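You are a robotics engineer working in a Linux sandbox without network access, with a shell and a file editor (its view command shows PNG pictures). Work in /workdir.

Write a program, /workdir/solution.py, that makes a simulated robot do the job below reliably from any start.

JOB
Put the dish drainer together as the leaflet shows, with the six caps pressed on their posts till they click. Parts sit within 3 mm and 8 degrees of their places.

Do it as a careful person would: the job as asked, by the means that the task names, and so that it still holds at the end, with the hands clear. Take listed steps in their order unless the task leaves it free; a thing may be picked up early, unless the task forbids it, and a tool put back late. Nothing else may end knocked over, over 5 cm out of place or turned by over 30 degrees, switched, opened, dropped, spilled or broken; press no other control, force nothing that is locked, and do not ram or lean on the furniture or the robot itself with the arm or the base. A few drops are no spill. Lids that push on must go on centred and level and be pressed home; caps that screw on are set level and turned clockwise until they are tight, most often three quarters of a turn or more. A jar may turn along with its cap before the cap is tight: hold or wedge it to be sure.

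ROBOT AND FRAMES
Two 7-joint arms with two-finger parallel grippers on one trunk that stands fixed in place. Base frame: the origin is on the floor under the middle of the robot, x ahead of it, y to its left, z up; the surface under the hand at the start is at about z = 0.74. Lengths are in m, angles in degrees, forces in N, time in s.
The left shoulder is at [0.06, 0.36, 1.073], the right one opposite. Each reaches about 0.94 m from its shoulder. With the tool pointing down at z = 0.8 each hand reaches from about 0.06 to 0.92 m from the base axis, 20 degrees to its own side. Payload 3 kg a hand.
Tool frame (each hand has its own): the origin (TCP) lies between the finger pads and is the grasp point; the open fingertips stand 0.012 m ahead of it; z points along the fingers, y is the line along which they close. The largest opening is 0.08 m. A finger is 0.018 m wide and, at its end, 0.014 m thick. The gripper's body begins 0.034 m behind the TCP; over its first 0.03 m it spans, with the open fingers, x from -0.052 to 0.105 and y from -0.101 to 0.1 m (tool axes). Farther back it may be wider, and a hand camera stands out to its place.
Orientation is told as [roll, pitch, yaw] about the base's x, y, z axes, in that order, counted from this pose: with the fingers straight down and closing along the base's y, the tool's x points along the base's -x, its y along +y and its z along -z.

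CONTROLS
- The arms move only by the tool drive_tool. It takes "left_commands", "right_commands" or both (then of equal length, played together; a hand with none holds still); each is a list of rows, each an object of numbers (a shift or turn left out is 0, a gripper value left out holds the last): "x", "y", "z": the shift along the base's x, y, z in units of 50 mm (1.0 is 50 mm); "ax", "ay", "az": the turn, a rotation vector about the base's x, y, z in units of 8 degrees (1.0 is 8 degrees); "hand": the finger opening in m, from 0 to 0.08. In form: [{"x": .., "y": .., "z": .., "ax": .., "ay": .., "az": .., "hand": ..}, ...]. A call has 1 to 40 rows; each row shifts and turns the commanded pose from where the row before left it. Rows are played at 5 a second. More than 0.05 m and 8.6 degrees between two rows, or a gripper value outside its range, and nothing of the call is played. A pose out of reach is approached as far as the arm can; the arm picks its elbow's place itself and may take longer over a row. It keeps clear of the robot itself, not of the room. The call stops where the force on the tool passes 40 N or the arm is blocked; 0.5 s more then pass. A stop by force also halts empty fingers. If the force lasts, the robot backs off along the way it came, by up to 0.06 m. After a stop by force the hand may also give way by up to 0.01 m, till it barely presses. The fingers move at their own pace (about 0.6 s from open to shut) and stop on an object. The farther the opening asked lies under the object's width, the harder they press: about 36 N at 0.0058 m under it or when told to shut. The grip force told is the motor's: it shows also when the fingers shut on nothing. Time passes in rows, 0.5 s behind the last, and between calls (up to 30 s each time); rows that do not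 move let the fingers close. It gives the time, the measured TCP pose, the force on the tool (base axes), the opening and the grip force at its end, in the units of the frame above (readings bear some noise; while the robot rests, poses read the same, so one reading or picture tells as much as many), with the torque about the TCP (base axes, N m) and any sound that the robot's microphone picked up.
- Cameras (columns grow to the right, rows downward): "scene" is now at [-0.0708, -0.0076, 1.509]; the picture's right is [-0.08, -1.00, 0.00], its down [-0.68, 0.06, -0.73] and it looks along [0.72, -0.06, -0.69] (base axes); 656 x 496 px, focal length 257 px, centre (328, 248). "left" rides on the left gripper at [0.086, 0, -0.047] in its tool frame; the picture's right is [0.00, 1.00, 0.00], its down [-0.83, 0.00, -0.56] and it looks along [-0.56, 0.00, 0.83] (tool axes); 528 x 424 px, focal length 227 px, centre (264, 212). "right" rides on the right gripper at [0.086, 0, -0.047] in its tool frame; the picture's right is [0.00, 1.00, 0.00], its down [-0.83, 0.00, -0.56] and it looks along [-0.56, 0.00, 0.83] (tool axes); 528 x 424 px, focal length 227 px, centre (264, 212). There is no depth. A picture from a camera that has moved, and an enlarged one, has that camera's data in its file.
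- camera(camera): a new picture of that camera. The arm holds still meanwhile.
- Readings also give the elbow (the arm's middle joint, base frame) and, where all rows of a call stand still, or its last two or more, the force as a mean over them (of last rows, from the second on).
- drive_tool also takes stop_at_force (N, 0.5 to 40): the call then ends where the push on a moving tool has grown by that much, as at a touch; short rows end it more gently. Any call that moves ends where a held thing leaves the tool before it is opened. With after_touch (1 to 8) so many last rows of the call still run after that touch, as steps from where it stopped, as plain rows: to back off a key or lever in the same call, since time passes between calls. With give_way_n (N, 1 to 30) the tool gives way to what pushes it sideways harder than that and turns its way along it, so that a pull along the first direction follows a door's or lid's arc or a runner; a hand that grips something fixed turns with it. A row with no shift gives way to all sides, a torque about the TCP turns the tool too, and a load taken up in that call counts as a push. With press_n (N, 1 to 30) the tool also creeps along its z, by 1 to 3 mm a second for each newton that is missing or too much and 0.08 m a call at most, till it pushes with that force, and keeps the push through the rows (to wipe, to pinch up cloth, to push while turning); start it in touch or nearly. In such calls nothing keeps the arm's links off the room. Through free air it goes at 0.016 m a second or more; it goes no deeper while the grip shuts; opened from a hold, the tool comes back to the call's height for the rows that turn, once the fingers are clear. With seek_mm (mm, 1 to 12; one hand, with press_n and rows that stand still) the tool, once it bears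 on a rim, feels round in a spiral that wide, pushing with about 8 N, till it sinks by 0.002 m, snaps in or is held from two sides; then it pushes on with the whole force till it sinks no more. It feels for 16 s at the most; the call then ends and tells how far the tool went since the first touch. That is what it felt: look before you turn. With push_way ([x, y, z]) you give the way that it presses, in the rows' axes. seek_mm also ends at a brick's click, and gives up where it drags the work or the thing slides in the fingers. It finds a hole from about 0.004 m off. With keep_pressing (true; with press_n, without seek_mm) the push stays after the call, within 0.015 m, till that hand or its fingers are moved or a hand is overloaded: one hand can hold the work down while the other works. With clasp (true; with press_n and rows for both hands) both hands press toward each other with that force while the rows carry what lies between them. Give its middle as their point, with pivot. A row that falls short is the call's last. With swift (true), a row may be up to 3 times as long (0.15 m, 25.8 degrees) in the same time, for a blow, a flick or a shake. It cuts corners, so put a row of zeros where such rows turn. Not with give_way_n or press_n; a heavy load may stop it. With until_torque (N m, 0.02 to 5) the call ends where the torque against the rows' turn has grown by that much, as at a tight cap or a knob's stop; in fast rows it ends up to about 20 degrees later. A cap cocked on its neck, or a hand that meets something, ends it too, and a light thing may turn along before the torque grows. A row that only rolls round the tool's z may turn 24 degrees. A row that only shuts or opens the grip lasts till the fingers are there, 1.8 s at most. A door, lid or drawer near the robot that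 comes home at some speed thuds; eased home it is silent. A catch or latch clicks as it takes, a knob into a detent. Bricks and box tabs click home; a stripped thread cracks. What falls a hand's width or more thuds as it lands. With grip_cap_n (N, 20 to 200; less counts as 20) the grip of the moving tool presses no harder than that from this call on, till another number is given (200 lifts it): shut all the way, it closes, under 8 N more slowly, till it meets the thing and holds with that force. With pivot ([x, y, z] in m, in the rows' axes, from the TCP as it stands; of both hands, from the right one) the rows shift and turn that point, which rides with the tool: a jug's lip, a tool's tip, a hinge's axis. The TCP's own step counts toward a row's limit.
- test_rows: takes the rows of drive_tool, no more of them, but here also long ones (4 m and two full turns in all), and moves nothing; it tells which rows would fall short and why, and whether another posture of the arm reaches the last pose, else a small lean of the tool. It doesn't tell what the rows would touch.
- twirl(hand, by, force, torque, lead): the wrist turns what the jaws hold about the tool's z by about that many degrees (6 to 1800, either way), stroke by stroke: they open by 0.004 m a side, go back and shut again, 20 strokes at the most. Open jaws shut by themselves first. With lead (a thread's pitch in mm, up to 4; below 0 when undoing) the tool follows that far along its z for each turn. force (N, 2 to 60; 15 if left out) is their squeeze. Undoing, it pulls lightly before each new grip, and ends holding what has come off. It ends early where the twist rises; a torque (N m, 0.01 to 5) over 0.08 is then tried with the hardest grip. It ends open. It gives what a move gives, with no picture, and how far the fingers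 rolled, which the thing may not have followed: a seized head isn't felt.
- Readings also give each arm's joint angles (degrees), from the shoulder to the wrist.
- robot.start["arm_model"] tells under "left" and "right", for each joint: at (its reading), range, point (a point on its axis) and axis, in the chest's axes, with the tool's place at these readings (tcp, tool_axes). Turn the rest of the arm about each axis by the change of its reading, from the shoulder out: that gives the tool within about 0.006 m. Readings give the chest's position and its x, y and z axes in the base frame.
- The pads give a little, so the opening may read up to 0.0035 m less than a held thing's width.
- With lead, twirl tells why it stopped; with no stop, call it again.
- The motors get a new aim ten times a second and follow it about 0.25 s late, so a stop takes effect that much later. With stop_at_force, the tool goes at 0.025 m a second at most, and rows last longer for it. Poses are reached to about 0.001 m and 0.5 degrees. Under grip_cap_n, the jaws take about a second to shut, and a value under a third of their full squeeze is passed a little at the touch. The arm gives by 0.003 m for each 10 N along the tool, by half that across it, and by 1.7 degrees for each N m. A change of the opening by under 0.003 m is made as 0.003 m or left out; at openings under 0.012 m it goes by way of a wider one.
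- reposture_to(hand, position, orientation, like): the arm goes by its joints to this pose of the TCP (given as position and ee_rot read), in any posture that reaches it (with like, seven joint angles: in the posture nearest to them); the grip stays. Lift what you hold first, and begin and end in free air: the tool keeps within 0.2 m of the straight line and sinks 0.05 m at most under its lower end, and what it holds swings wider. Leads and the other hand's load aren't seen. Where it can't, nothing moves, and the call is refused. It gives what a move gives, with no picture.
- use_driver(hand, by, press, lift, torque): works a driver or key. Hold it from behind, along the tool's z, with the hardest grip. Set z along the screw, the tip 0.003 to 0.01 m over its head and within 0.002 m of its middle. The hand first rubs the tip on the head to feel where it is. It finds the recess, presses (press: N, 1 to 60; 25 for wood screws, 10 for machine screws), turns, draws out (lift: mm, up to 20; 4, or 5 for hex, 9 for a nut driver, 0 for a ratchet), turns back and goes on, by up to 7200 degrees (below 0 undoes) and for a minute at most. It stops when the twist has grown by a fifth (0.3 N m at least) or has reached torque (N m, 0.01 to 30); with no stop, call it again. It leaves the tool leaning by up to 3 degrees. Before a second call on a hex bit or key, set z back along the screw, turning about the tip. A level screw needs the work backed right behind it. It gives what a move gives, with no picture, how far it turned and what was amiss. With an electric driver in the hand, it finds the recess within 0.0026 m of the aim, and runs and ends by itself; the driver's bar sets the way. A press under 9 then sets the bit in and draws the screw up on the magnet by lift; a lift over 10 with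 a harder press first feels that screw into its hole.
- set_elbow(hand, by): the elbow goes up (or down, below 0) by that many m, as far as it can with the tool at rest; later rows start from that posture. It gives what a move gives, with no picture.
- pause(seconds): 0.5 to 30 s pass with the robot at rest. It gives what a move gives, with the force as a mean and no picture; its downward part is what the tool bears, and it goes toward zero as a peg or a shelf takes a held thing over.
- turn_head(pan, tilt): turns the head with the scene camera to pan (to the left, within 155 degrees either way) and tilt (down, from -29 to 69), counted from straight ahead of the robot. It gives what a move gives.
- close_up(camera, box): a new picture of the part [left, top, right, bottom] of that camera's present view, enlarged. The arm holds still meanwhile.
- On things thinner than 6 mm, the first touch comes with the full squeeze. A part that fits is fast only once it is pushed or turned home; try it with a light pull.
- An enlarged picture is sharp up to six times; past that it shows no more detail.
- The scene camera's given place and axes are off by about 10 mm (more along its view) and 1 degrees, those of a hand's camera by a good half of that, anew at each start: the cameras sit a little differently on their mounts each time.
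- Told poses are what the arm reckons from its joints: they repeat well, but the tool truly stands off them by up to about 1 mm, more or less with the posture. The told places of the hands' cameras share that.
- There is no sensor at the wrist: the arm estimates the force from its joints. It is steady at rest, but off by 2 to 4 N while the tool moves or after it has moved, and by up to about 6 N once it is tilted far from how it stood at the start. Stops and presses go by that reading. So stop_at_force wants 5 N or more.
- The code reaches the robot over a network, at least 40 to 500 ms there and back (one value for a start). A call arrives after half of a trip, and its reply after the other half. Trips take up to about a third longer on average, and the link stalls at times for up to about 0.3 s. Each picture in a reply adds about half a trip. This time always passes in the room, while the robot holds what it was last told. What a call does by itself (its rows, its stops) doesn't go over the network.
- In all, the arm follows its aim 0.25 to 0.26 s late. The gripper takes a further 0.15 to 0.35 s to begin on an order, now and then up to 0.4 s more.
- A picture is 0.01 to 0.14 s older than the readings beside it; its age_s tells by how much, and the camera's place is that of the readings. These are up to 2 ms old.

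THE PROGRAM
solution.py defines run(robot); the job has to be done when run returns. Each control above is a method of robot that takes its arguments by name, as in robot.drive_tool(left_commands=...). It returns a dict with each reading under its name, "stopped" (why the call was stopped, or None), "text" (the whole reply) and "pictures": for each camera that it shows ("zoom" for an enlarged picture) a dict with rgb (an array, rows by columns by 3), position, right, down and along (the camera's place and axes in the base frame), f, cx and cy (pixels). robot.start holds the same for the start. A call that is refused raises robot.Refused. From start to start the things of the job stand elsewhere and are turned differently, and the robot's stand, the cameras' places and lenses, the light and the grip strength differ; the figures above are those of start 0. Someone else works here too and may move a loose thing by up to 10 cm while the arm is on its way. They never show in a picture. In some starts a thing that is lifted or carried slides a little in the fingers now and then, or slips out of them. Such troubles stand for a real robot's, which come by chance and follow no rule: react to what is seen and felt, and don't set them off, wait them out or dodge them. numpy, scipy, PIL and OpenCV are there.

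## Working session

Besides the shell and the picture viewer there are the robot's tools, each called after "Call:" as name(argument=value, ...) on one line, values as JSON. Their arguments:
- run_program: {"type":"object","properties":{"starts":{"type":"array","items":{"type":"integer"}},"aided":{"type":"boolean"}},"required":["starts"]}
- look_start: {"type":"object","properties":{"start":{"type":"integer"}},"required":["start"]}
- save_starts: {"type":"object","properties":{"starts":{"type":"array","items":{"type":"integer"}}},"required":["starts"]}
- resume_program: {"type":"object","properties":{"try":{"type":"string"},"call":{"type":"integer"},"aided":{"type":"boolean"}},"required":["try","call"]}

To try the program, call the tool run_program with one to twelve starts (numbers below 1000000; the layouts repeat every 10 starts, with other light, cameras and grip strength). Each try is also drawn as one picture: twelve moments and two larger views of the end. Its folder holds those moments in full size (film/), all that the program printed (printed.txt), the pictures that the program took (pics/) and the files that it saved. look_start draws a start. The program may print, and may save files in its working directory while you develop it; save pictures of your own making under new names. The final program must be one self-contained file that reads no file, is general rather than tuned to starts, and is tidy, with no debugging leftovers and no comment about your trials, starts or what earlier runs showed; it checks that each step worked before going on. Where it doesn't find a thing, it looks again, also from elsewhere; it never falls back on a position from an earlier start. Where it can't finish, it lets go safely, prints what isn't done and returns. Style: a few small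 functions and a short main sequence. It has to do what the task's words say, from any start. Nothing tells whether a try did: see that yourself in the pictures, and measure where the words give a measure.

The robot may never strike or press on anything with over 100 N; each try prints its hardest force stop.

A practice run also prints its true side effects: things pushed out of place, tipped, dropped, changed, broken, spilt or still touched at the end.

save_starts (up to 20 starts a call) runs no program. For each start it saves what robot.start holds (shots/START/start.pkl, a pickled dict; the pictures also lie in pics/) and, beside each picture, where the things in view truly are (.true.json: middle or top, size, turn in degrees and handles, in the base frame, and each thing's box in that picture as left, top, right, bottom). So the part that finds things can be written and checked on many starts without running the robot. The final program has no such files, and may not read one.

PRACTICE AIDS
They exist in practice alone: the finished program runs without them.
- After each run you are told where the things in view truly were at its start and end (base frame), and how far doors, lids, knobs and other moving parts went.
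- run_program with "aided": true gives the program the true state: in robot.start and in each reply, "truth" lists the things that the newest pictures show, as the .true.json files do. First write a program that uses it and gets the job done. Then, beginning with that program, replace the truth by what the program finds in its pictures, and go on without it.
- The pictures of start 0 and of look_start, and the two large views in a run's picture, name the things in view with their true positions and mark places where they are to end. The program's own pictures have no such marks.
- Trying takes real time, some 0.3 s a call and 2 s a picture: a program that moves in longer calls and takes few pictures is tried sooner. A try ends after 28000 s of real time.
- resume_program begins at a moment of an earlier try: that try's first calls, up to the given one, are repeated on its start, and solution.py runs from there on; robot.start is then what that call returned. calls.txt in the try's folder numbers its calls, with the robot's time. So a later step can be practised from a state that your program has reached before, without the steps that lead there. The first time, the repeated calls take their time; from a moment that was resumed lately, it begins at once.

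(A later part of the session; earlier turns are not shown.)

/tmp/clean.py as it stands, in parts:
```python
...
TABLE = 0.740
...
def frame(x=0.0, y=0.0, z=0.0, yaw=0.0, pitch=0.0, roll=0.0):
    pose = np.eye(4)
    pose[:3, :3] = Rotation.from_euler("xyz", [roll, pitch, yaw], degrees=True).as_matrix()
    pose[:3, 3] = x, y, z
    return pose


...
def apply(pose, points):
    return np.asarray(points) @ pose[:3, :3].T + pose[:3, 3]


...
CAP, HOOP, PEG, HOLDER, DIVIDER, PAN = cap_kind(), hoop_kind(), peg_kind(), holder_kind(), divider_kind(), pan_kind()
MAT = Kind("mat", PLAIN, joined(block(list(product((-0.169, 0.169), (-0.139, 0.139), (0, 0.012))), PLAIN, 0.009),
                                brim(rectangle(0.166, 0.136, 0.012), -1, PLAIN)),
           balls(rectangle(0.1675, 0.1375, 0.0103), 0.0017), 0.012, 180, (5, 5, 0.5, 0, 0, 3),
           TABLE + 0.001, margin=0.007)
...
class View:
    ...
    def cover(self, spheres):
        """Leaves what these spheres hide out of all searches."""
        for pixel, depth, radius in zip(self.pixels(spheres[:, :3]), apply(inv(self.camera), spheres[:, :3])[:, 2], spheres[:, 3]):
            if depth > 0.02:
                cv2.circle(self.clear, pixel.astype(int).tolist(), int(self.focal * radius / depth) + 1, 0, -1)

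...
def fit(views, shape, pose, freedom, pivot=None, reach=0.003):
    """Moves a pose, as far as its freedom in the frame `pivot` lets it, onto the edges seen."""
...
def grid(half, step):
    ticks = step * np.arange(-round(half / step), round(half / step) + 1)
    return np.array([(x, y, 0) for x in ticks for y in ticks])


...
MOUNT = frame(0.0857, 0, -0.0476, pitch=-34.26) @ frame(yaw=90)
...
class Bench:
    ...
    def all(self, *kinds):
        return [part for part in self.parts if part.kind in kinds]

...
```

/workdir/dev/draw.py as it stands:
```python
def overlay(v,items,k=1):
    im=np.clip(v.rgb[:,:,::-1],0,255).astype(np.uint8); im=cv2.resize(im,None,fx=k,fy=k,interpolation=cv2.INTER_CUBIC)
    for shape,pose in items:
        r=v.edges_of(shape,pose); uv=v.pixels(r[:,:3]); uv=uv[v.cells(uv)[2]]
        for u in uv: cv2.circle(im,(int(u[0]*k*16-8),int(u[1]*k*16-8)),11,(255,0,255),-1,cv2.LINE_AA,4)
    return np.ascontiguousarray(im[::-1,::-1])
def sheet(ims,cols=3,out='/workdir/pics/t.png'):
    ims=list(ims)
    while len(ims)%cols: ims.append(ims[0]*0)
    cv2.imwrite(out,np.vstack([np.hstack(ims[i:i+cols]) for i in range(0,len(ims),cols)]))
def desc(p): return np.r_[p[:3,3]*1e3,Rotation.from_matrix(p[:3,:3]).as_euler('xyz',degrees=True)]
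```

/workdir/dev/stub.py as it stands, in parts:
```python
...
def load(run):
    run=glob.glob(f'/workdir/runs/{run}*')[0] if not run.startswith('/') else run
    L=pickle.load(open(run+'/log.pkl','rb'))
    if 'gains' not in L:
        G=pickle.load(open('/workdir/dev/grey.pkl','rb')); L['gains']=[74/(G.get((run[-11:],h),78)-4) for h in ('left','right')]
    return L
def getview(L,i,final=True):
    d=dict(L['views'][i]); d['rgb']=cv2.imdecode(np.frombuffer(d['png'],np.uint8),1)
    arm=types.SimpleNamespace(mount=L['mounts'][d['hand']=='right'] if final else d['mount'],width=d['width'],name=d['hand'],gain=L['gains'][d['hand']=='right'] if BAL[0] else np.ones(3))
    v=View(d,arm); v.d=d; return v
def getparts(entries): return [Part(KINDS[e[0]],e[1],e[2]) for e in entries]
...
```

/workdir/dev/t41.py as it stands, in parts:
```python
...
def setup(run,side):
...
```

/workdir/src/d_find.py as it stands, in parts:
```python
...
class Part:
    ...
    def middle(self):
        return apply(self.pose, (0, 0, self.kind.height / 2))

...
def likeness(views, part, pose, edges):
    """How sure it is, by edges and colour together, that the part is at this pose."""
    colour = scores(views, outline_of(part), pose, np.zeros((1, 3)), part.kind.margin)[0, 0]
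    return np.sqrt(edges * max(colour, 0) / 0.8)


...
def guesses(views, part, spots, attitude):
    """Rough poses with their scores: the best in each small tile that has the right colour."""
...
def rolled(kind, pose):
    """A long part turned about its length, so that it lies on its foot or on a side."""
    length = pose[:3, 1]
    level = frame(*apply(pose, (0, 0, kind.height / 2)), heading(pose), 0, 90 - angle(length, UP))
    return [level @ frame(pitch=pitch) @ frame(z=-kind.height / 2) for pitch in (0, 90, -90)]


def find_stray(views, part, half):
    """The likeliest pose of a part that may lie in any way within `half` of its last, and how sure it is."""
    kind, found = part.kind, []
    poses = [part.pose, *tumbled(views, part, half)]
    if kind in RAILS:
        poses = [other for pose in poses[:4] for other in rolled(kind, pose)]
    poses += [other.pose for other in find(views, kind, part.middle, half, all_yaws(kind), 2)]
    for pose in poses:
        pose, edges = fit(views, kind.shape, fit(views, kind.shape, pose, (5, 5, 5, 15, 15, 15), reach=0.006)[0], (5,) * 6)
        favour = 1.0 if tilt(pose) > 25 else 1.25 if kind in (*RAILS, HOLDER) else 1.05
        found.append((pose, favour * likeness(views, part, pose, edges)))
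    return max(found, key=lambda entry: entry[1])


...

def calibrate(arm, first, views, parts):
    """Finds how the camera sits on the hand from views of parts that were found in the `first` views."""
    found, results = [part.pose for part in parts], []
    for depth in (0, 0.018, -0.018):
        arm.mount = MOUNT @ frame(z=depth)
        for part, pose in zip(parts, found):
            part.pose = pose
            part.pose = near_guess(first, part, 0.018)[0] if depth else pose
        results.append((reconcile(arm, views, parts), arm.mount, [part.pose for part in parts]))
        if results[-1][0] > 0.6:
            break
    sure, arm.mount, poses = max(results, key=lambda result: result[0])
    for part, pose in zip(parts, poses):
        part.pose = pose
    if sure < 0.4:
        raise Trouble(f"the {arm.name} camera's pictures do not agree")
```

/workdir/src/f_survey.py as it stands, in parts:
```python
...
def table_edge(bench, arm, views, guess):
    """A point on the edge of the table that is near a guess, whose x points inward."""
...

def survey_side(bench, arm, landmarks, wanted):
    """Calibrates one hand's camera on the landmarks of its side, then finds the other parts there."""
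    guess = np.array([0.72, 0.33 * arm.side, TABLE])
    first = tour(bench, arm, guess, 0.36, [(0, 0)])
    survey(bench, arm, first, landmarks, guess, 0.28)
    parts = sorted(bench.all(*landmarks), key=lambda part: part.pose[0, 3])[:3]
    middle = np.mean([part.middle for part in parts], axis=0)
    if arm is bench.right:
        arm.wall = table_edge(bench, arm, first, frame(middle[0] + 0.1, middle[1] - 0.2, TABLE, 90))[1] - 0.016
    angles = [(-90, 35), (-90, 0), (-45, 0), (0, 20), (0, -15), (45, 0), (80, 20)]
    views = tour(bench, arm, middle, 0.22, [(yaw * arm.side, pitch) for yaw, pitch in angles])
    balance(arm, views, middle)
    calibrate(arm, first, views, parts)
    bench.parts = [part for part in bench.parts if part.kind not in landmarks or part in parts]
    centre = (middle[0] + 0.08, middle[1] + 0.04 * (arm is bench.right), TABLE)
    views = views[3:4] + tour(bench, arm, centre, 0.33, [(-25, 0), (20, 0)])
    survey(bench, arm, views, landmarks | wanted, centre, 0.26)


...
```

```bash
cd /workdir && sed -n '300,428p' src/a_shapes.py | cut -c1-190; grep -n "def laid" -A14 src/e_plan.py; grep -n "def floor" -A8 src/e_plan.py; cat dev/t17.py
```

```text
    @property
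    def shutting(self):
        """The openings that the jaws pass through."""
        return np.arange(self.opening, 0, -0.016)

    @property
    def loose(self):
        """The opening that lets the part go."""
        return self.width + 0.009


@dataclass(eq=False)
class Handle:
    centre: tuple
    width: float
    axis: np.ndarray        # a rod is taken across its axis, anything else along it
    rod: bool = False
    inside: bool = False


def tip_depth(pitch):
    """How far the fingertips reach below the grasp point."""
    return 0.012 * np.cos(np.radians(pitch)) + 0.009 * abs(np.sin(np.radians(pitch)))


def rail_kind(name, colour, holes, radius):
    bores = [(y, radius) for y in holes] + [(y, 0.0048) for y in (-0.103, 0.103)]
    shape = joined(block(list(product((-0.011, 0.011), (-0.115, 0.115), (0, 0.014))), colour, 0.007),
                   *(hole(y, 0.014, r, colour) for y, r in bores))
    body = np.vstack([balls([(x, -0.108, 0.007), (x, 0.108, 0.007)], 0.007) for x in (-0.004, 0.004)])
    grips = [Grip(hand(0, y, 0.0025 + tip_depth(pitch), -90, pitch), 0.022, opening, abs(y - 0.025) * 50 + cost)
             for y in (0.025, 0.012, 0.038) for pitch in (0, 10, -10, 20) for opening, cost in ((0.036, 0), (0.028, 2))]
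    handles = [Handle((0, y, 0.007), width, axis) for y in (-0.05, -0.025, 0, 0.025, 0.05)
               for width, axis in ((0.022, X), (0.014, UP))]
    return Kind(name, colour, shape, body, 0.014, 180, (5, 5, 2, 0, 0, 3), lead=0.024, grips=grips,
                handles=handles, rests=[[(0, 0), (40, 0)]])


def cap_kind():
    shape = joined(lathe([(0, 0), (0.009, 0), (0.009, 0.013), (0.007, 0.016), (0, 0.016)], TEAL),
                   moved(hole(0, 0, 0.0047, TEAL), frame(roll=180)))
    slides = [(0.026 + 2 * abs(slide), 5, slide) for slide in np.arange(-0.024, 0.025, 0.004)]
    grips = [Grip(hand(0, 0, 0.003 + tip_depth(pitch), 0, pitch), 0.018, *jaws)
             for jaws in [(0.032, 0, 0), (0.025, 2, 0), *slides] for pitch in range(-24, 49, 6)]
    grips += [Grip(hand(x, 0, z + tip_depth(pitch), 0, pitch), 0.018, opening, cost + 4 + 400 * z, slide)
              for opening, cost, slide in slides for pitch in range(-18, 19, 6)
              for x, z in ((-0.004, 0.003), (0.004, 0.003), (0, 0.009))]
    return Kind("cap", TEAL, shape, np.array([(0, 0, 0.008, 0.009)]), 0.016, 0, (5, 5, 3, 0, 0, 0),
                lead=0.010, grips=grips, handles=[Handle((0, 0, z), 0.018, UP, True) for z in (0.008, 0.012, 0.016)],
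                rests=[[(0, 0), (28, 0)], [(90, 0), (118, 0)]])


def hoop_kind():
    bend = np.radians(np.linspace(0, 90, 10))
    half = [(0.039, 0, 0.018)] + [(0.0175 + 0.0215 * np.cos(a), 0, 0.067 + 0.0215 * np.sin(a)) for a in bend]
    line = half + [(-x, y, z) for x, y, z in half[::-1]]
    collar = [(0, 0.012), (0.006, 0.012), (0.006, 0.015), (0.0045, 0.0165)]
    tenon = [(0, 0), (0.003, 0), (0.003, 0.005)]
    shape = joined(wire(line, 0.0035, TEAL), *(lathe(end, TEAL, x) for end in (collar, tenon) for x in (-0.039, 0.039)))
    body = np.vstack([balls(line, 0.0035)] + [balls([(x, 0, 0.003), (x, 0, 0.014)], 0.003) for x in (-0.039, 0.039)])
    grips = [Grip(frame(z=0.0885, roll=roll) @ hand(pitch=pitch), 0.007, 0.024)
             for roll in range(-28, 29, 7) for pitch in range(-21, 22, 7)]
    handles = [Handle((x, 0, z), 0.007, UP, True) for x in (-0.039, 0.039) for z in (0.063, 0.05, 0.035)]
    return Kind("hoop", TEAL, shape, body, 0.092, 180, (5, 5, 1, 2, 0.3, 3), TABLE + 0.005, 0.0115, 0.012, 0.004, grips,
                [*handles, Handle((0, 0, 0.0885), 0.007, X, True)], [[(0, 90), (0, 60), (0, 30)]])


def peg_kind():
    shape = joined(lathe([(0, 0), (0.0035, 0), (0.0045, 0.001), (0.0045, 0.006)], YELLOW),
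                   lathe([(0, 0.012), (0.0075, 0.012), (0.0075, 0.11), (0.0045, 0.113), (0, 0.113)], YELLOW))
    grips = [Grip(hand(0, 0, 0.098, 0, pitch), 0.015, 0.03) for pitch in range(-30, 31, 6)]
    return Kind("peg", YELLOW, shape, balls([(0, 0, 0.0075), (0, 0, 0.1055)], 0.0075), 0.113, 0, (5, 5, 0.5, 0.7, 0.7, 0),
                TABLE + 0.005, 0.0115, 0.012, 0.0, grips, [Handle((0, 0, z), 0.015, UP, True) for z in (0.098, 0.08, 0.06, 0.04)],
                [[(90, 0), (60, 0), (30, 0)]])


def holder_kind():
    shape = joined(block(np.vstack([rectangle(0.044, 0.027, z, corner=0.004)[1:] for z in (0, 0.085)]), TEAL),
                   brim(rectangle(0.0415, 0.0245, 0.085, corner=0.002), -1, TEAL))
    body = np.vstack([balls(rectangle(0.041, 0.024, z), 0.003) for z in np.linspace(0.003, 0.082, 8)])
    grips = [Grip(hand(0, 0, z, 0, pitch), 0.054, 0.072, (z - 0.078) * 100)
             for z in (0.078, 0.083) for pitch in range(-35, 36, 7)]
    grips += [Grip(hand(0.0427, 0, 0.079, yaw, pitch), 0.003, 0.016, 2)
              for yaw in (-90, 90) for pitch in range(-28, 29, 7)]
    handles = [Handle((x, 0, z), 0.054, Y) for x in (-0.033, 0.033) for z in (0.012, 0.073)]
    handles += [Handle((x, y, 0.078), 0.003, X, inside=True) for x in (-0.0427, 0.0427) for y in (-0.008, 0, 0.008)]
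    return Kind("holder", TEAL, shape, body, 0.085, 180, (5, 5, 1, 0, 0, 5), lead=0.020, drop=0.012, grips=grips,
                handles=handles, rests=[[(0, 0), (25, 0), (0, 22)], [(90, 0), (112, 0)]])


def divider_kind():
    face = [(0.021, 0), (0.023, 0.002), (0.023, 0.085), (0.014, 0.101)]
    shape = block([(x, side * y, z) for x in (-0.002, 0.002) for side in (-1, 1) for y, z in face], CREAM, 0.003)
    body = np.vstack([balls([(0, y, 0.002), (0, y, 0.099 if abs(y) < 0.02 else 0.085)], 0.002)
                      for y in (-0.021, -0.011, 0, 0.011, 0.021)])
    grips = [Grip(hand(0, 0, 0.082, 0, pitch), 0.046, 0.062) for pitch in range(-35, 36, 7)]
    return Kind("divider", CREAM, shape, body, 0.101, 180, (5, 5, 1, 1, 2, 3), hidden=0.022, lead=0.082, drop=0.045,
                grips=grips, handles=[Handle((0, 0, 0.08), 0.046, Y), Handle((0, 0, 0.065), 0.046, Y), Handle((0, 0, 0.09), 0.004, X)],
                rests=[[(90, 0), (60, 0), (30, 0)]])


def pin(x, y, foot):
    return lathe([(0.0045, foot), (0.0045, 0.0545), (0.003, 0.056), (0, 0.056)], CREAM, x, y)


def post(x, y):
    return joined(lathe([(0, 0.007), (0.009, 0.007), (0.009, 0.032), (0.0045, 0.032)], CREAM, x, y), pin(x, y, 0.033))


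def pan_kind():
    socket = joined(brim(rectangle(0.0446, 0.0276, 0.0272, *SOCKET), -1, CREAM),
                    brim(rectangle(0.0478, 0.0308, 0.0272, *SOCKET, corner=0.003), 1, CREAM))
    body = np.vstack([balls(PAN_RIM, 0.002), balls(rectangle(0.0985, 0.155, 0.012, 0.0013, -0.0013, 0.012), 0.002)[::2]]
                     + [balls(rectangle(0.046, 0.029, z, *SOCKET), 0.002) for z in (0.015, 0.025)]
                     + [balls([(x, y, 0.012), (x, y, 0.024)], 0.009) for x, y in POSTS]
                     + [balls([(x, y, 0.034), (x, y, 0.0515)], 0.0045) for x, y in POSTS])
    return Kind("pan", CREAM, joined(socket, *(post(x, y) for x, y in POSTS)), body, 0.02, 360, (5, 5, 1, 0, 0, 3),
                TABLE + 0.001, outline=lip(PAN_RIM, 0.002, PLAIN), margin=0.007)


PLATE_RAIL = rail_kind("plate rail", YELLOW, HOOP_Y, 0.0034)
CUP_RAIL = rail_kind("cup rail", BROWN, PEG_Y, 0.0047)
RAILS = PLATE_RAIL, CUP_RAIL
CAP, HOOP, PEG, HOLDER, DIVIDER, PAN = cap_kind(), hoop_kind(), peg_kind(), holder_kind(), divider_kind(), pan_kind()
MAT = Kind("mat", PLAIN, joined(block(list(product((-0.169, 0.169), (-0.139, 0.139), (0, 0.012))), PLAIN, 0.009),
                                brim(rectangle(0.166, 0.136, 0.012), -1, PLAIN)),
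           balls(rectangle(0.1675, 0.1375, 0.0103), 0.0017), 0.012, 180, (5, 5, 0.5, 0, 0, 3),
           TABLE + 0.001, margin=0.007)
225:def laid(bench, kind, spot, attitude):
226-    """The pose of a part with this attitude just over a spot."""
227-    body = body_at(kind, attitude)
228-    return frame(*spot[:2] - body[:, :2].mean(0), bench.floor(spot) + 0.002 - (body[:, 2] - body[:, 3]).min()) @ attitude
229-
230-
231-def outlook(bench, part, attitude, goals):
232-    """A function that tells the cost of going on to one of the goals from a spot where a part lies in this attitude."""
233-    kind, obstacles = part.kind, bench.obstacles(part)
234-    settled = Part(kind, laid(bench, kind, part.middle, attitude))
235-    puts = [(grip, way_to_put(arm, kind, grip, grip.pose, obstacles, goals))
236-            for grip, arm in product(grips_for(bench, settled)[:90], bench.arms)]
237-    puts = sorted(((grip.cost + put.cost, grip, put.arm) for grip, put in puts if put), key=lambda entry: entry[0])[:40]
238-
239-    @cache
45:    def floor(self, point):
46-        """The height of the pan's floor, the mat or the table under a point."""
47-        trays = [PAN_FLOOR if tray.kind is PAN else 0.004 for tray in self.all(PAN, MAT) if tray.spans(point)]
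48-        return TABLE + 0.001 + max(trays, default=0.0)
49-
50-
51-@dataclass(eq=False)
52-class Goal:
53-    """Where a part may be let go: in its place, or, at a cost, on a free spot."""
# t17.py RUN:ids[:half] ... : runs find_stray on logged relocate views
exec(open('/workdir/dev/stub.py').read())
ims=[]
for a in sys.argv[1:]:
    r,ids,name=a.split(':'); L=load(r); ids=list(map(int,ids.split(','))); vs=[getview(L,i) for i in ids]
    P=getparts(vs[0].d['parts']); c=vs[1].camera; aim=c[:3,3]+c[:3,2]*(.75-c[2,3])/c[2,2]
    part=min([p for p in P if name in p.kind.name and p.place is None],key=lambda p:norm(p.middle[:2]-aim[:2])); part.stray=True
    for v,o in product(vs,P):
        if o is not part and o.kind.colour==part.kind.colour: v.cover(o.body+(0,0,0,.002))
    t=time.time(); print([len(c) for c in clouds(vs,part.kind.colour,part.middle,.14)],end=' ')
    pose,s=find_stray(vs,part,.14); print(a,desc(pose),round(s,2),round(time.time()-t,1))
    for v in vs[:2]:
        im=overlay(v,[(part.shape,pose)],2); c=np.clip((v.size-v.pixels(apply(pose,(0,0,part.kind.height/2))))*2,0,v.size*2).astype(int)
        im=cv2.copyMakeBorder(im,200,200,200,200,0); ims.append(im[c[1]+70:c[1]+330,c[0]+20:c[0]+380])
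sheet(ims,4)
```

```bash
cd /workdir && cat > dev/t43.py <<'E'
exec(open('/workdir/dev/stub.py').read())
def desc(p): return np.r_[p[:3,3]*1e3,Rotation.from_matrix(p[:3,:3]).as_euler('xyz',degrees=True)]
def flat_guesses(views,part,spots):
    rough=[]
    for yaw in range(0,360,10):
        attitude=frame(yaw=yaw)@frame(pitch=90)@frame(z=-part.kind.height/2)
        rough+=guesses(views,part,spots,attitude)
    return sorted(rough,key=lambda g:-g[0])
L=load('029_start101')
for ids,half in (([179,180,181,182],.14),([187,188,189,190],.3)):
    views=[getview(L,i) for i in ids]
    P=getparts(L['views'][ids[0]]['parts']); div=[p for p in P if p.kind is DIVIDER][0]; div.stray=True
    pan=[p for p in P if p.kind is PAN][0]
    for v in views:
        for o in P:
            if o is not div and o.kind.colour==div.kind.colour: v.cover(o.body+(0,0,0,.002))
    spots=grid(half,.003)+(*div.middle[:2],TABLE+.005)
    spots=spots[(spots[:,0]>L['front'])&~(abs(apply(inv(pan.pose),spots)[:,:2])<(.1,.157)).all(1)]
    t=time.time(); R=flat_guesses(views,div,spots); print(len(R),time.time()-t)
    for s,pose in R[:4]:
        pose,e=fit(views,DIVIDER.shape,fit(views,DIVIDER.shape,pose,(5,5,5,15,15,15),reach=.006)[0],(5,)*6)
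        print(round(s,2),desc(pose),round(e,2),round(likeness(views,div,pose,e),2))
    mat=min([p for p in P if p.kind is MAT],key=lambda m:m.middle[1])
    div.pose=frame(*mat.middle); t=time.time(); pose,s=find_stray(views,div,.16); print('mat',desc(pose),s,time.time()-t)
E
python3 dev/t43.py
```

```text
900 3.9206793308258057
0.18 [ 542.49 -169.64  742.77   -7.28   88.28   82.93] 0.29 0.16
0.17 [ 542.57 -159.81  748.95  110.97   89.49 -158.66] 0.28 0.16
0.17 [ 542.57 -187.06  743.13  -68.08   89.63   22.18] 0.29 0.15
0.15 [ 489.96 -248.85  738.   -155.94   88.31 -155.5 ] 0.28 0.15
mat [ 627.83 -385.86  797.69  113.57   -1.12   -5.03] 0.08795676104591404 21.20007061958313
3517 24.908227920532227
0.61 [ 646.42 -470.94  744.74  -83.33   86.51   11.13] 0.82 0.78
0.55 [ 646.44 -470.97  744.64  -80.47   86.56   14.  ] 0.83 0.78
0.55 [ 638.27 -370.05  747.84 -179.28   88.63   95.18] 0.68 0.62
0.54 [ 638.28 -370.05  747.83 -179.98   88.65   94.48] 0.69 0.63
mat [ 610.74 -625.81  759.85  -42.     -0.23    4.82] 0.2862367251915991 13.97898554801941
```

```bash
cd /workdir && python3 - <<'E'
s=open('src/d_find.py').read()
s=s.replace('''def find_stray(views, part, half):''','''def face_down(views, part, half):
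    """Rough poses for a flat part that lies on a face, on the table or a mat; its colour alone may not single it out."""
    spots, middle = grid(half, 0.004) + (*part.middle[:2], TABLE + 0.005), frame(z=part.kind.height / 2)
    rough = [guess for yaw in range(0, 180, 12) for guess in guesses(views, part, spots, frame(yaw=yaw, pitch=90) @ inv(middle))]
    best = sorted(rough, key=lambda guess: -guess[0])[:3]
    return [pose @ middle @ frame(roll=roll) @ inv(middle) for _, pose in best for roll in (0, 180)]


def find_stray(views, part, half):''')
s=s.replace('''        poses = [other for pose in poses[:4] for other in rolled(kind, pose)]
''','''        poses = [other for pose in poses[:4] for other in rolled(kind, pose)]
    if kind is DIVIDER:
        poses += face_down(views, part, half)
''')
open('src/d_find.py','w').write(s)
s=open('src/f_survey.py').read()
s=s.replace('''    if arm is bench.right:
        arm.wall = table_edge(bench, arm, first, frame(middle[0] + 0.1, middle[1] - 0.2, TABLE, 90))[1] - 0.016
''','''    note_wall(bench, arm, first, middle)
''').replace('''    calibrate(arm, first, views, parts)
''','''    calibrate(arm, first, views, parts)
    note_wall(bench, arm, first, middle)
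''').replace('''def survey_side(''','''def note_wall(bench, arm, views, middle):
    """Keeps the right arm from going far past the table's right edge, where furniture stands."""
    if arm is bench.right:
        arm.wall = table_edge(bench, arm, views, frame(middle[0] + 0.1, middle[1] - 0.2, TABLE, 90))[1] - 0.016


def survey_side(''')
open('src/f_survey.py','w').write(s)
E
grep -n "^def frame" -A8 src/a_shapes.py
cat > dev/t43.py <<'E'
exec(open('/workdir/dev/stub.py').read())
def desc(p): return np.r_[p[:3,3]*1e3,Rotation.from_matrix(p[:3,:3]).as_euler('xyz',degrees=True)]
L=load('029_start101')
for ids,half in (([179,180,181,182],.14),([187,188,189,190],.3)):
    views=[getview(L,i) for i in ids]
    P=getparts(L['views'][ids[0]]['parts']); div=[p for p in P if p.kind is DIVIDER][0]; div.stray=True
    for v in views:
        for o in P:
            if o is not div and o.kind.colour==div.kind.colour: v.cover(o.body+(0,0,0,.002))
    t=time.time(); R=face_down(views,div,half); print(time.time()-t)
    t=time.time(); pose,s=find_stray(views,div,half); print(desc(pose),s,time.time()-t)
    div.pose=pose; t=time.time(); pose,s=find_stray(views,div,.02+DIVIDER.size/2); print('closer',desc(pose),s,time.time()-t)
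E
python3 dev/t43.py
cat > dev/t44.py <<'E'
__name__='x'
exec(open('/workdir/dev/t41.py').read())
for r in sorted(glob.glob('/workdir/runs/02[89]_*')):
    run=r.split('/')[-1]; L,arm,views,parts=setup(run,'right'); middle=np.mean([p.middle for p in parts],axis=0)
    v0=getview(L,0,True); w=table_edge(None,types.SimpleNamespace(side=-1),[v0],frame(middle[0]+.1,middle[1]-.2,TABLE,90))[1]-.016
    print(run[-3:],round(L['wall']*1e3),round(w*1e3),round((inv(MOUNT)@L['mounts'][1])[2,3]*1e3),end=' | ')
E
python3 dev/t44.py
```

```text
25:def frame(x=0.0, y=0.0, z=0.0, yaw=0.0, pitch=0.0, roll=0.0):
26-    pose = np.eye(4)
27-    pose[:3, :3] = Rotation.from_euler("xyz", [roll, pitch, yaw], degrees=True).as_matrix()
28-    pose[:3, 3] = x, y, z
29-    return pose
30-
31-
32-def hand(x=0.0, y=0.0, z=0.0, yaw=0.0, pitch=0.0, roll=0.0):
33-    """A tool pose, its angles counted from fingers straight down."""
6.878547191619873
[ 614.04 -194.62  748.95 -169.33   88.21  -79.18] 0.3077016400588419 25.927151918411255
closer [ 614.61 -194.42  754.45 -168.58   84.99  -77.93] 0.3224558333565019 15.806159257888794
32.47390341758728
[ 646.43 -470.99  744.58  -77.7    86.76   16.76] 0.7907804743119866 128.08818817138672
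closer [ 646.43 -470.99  744.56  -77.22   86.79   17.24] 0.7899463524421143 10.403752565383911
t74 -633 -643 0 | t75 -497 -495 1 | t76 -593 -593 -4 | t77 -531 -545 -21 | t78 -498 -496 0 | t79 -590 -594 3 | t80 -649 -645 -3 | t81 -688 -698 1 | t82 -587 -595 -9 | t83 -533 -545 -3 | t84 -654 -646 14 | t85 -490 -494 7 | 100 -654 -642 3 | 101 -692 -694 -6 | 102 -600 -596 -2 | 103 -546 -548 -7 | 104 -646 -646 1 | 105 -499 -493 -1 | 106 -617 -599 16 | 107 -536 -542 -2 | 108 -497 -495 -13 | 109 -591 -593 -10 | 110 -650 -646 1 | 111 -718 -700 9 | 
```

```bash
cd /workdir; grep -n "patience" src/*.py; for r in runs/029_* runs/028_*; do echo -n "${r: -3} "; grep -h "^calls" $r/printed.txt | cut -c1-60; done; sed -n 1,50p src/e_plan.py
```

```text
src/e_plan.py:13:        self.patience = 45                  # so many more troubles are put up with
src/g_handle.py:383:    bench.patience -= 1
src/g_handle.py:395:    if bench.patience < 0:
100 calls 465 views 149 real 1841 mounted 20 troubles 0 The dish
101 calls 563 views 191 real 2449 mounted 19 troubles 5 Not done
102 calls 493 views 158 real 2015 mounted 20 troubles 1 The dish
103 calls 465 views 147 real 1886 mounted 20 troubles 0 The dish
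104 calls 510 views 167 real 2169 mounted 20 troubles 2 The dish
105 calls 517 views 167 real 2259 mounted 20 troubles 2 The dish
106 calls 739 views 257 real 2932 mounted 19 troubles 8 Not done
107 calls 489 views 156 real 2844 mounted 19 troubles 2 Not done
108 calls 464 views 147 real 1950 mounted 20 troubles 0 The dish
109 calls 467 views 149 real 1808 mounted 20 troubles 1 The dish
110 calls 470 views 154 real 1910 mounted 20 troubles 1 The dish
111 calls 481 views 156 real 2094 mounted 20 troubles 1 The dish
t74 calls 423 views 152 real 2426 mounted 2 troubles 3 eg not pu
t75 calls 197 views 68 real 1437 mounted 2 troubles 3 eg not put
t76 calls 828 views 277 real 2902 mounted 20 troubles 8 The dish
t77 calls 1750 views 603 real 8535 mounted 16 troubles 33 p not 
t78 calls 574 views 186 real 2240 mounted 20 troubles 2 The dish
t79 calls 493 views 157 real 1845 mounted 20 troubles 1 The dish
t80 calls 629 views 217 real 2661 mounted 18 troubles 9 Not done
t81 calls 1291 views 461 real 5515 mounted 17 troubles 27 Not do
t82 calls 822 views 289 real 3105 mounted 19 troubles 8 Not done
t83 calls 480 views 156 real 1731 mounted 20 troubles 1 The dish
t84 calls 892 views 316 real 3235 mounted 19 troubles 8 Not done
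t85 calls 1000 views 332 real 4018 mounted 19 troubles 9 Not don


# ---------------------------------------------------------------- planning moves

class Bench:
    """The two arms and everything that has been found on the table."""

    def __init__(self, robot):
        self.left, self.right = Arm(robot, "left", 1), Arm(robot, "right", -1)
        self.arms, self.parts = (self.left, self.right), []
        self.fixed = np.zeros((1, 4))       # spheres for the parts' stands and the leaflet
        self.front = None                   # x of the table's front edge
        self.patience = 45                  # so many more troubles are put up with

    def all(self, *kinds):
        return [part for part in self.parts if part.kind in kinds]

    def loose(self, *kinds):
        return [part for part in self.all(*kinds) if part.place is None]

    def mounted(self):
        return [part for part in self.parts if part.place is not None]

    def others(self, part):
        return [other for other in self.parts if other is not part and other.kind not in (MAT, PAN)]

    def obstacles(self, without=None):
        return np.vstack([self.fixed] + [part.body for part in self.parts if part is not without])

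    @property
    def busy(self):
        """The arm that holds something, if any does."""
        return next((arm for arm in self.arms if arm.load), None)

    @property
    def pan(self):
        return self.all(PAN)[0]

    def shift(self, tray, pose):
        """Gives a tray a new pose; what is mounted on the pan goes along with it."""
        for part in self.mounted() if tray.kind is PAN else ():
            part.pose = pose @ part.place
        tray.pose = pose

    def floor(self, point):
        """The height of the pan's floor, the mat or the table under a point."""
        trays = [PAN_FLOOR if tray.kind is PAN else 0.004 for tray in self.all(PAN, MAT) if tray.spans(point)]
        return TABLE + 0.001 + max(trays, default=0.0)
```

```bash
cd /workdir && sed -i 's/self.patience = 45 /self.patience = 22 /' src/e_plan.py && python3 dev/clean.py && python3 -c "import ast;ast.parse(open('solution.py').read())" && grep -n "log(\|checkpoint\|restore\|_calls" solution.py | head; wc -l solution.py; rm -rf src_030; cp -r src src_030; cp solution.py src_030/solution_clean.txt
```

```text
unused top: set()
unused members: set()
unused attrs: set()
unused in table_edge {'eye'}
lines 2009 longest 140
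439:    red, green, blue = np.log(rgb + 4).transpose(2, 0, 1)
910:    filled = (count > 1) & ((np.log(np.maximum(match, 0.1)) * seen).sum(0) > -0.3 * count * (count - 1.5))
2009 solution.py
```

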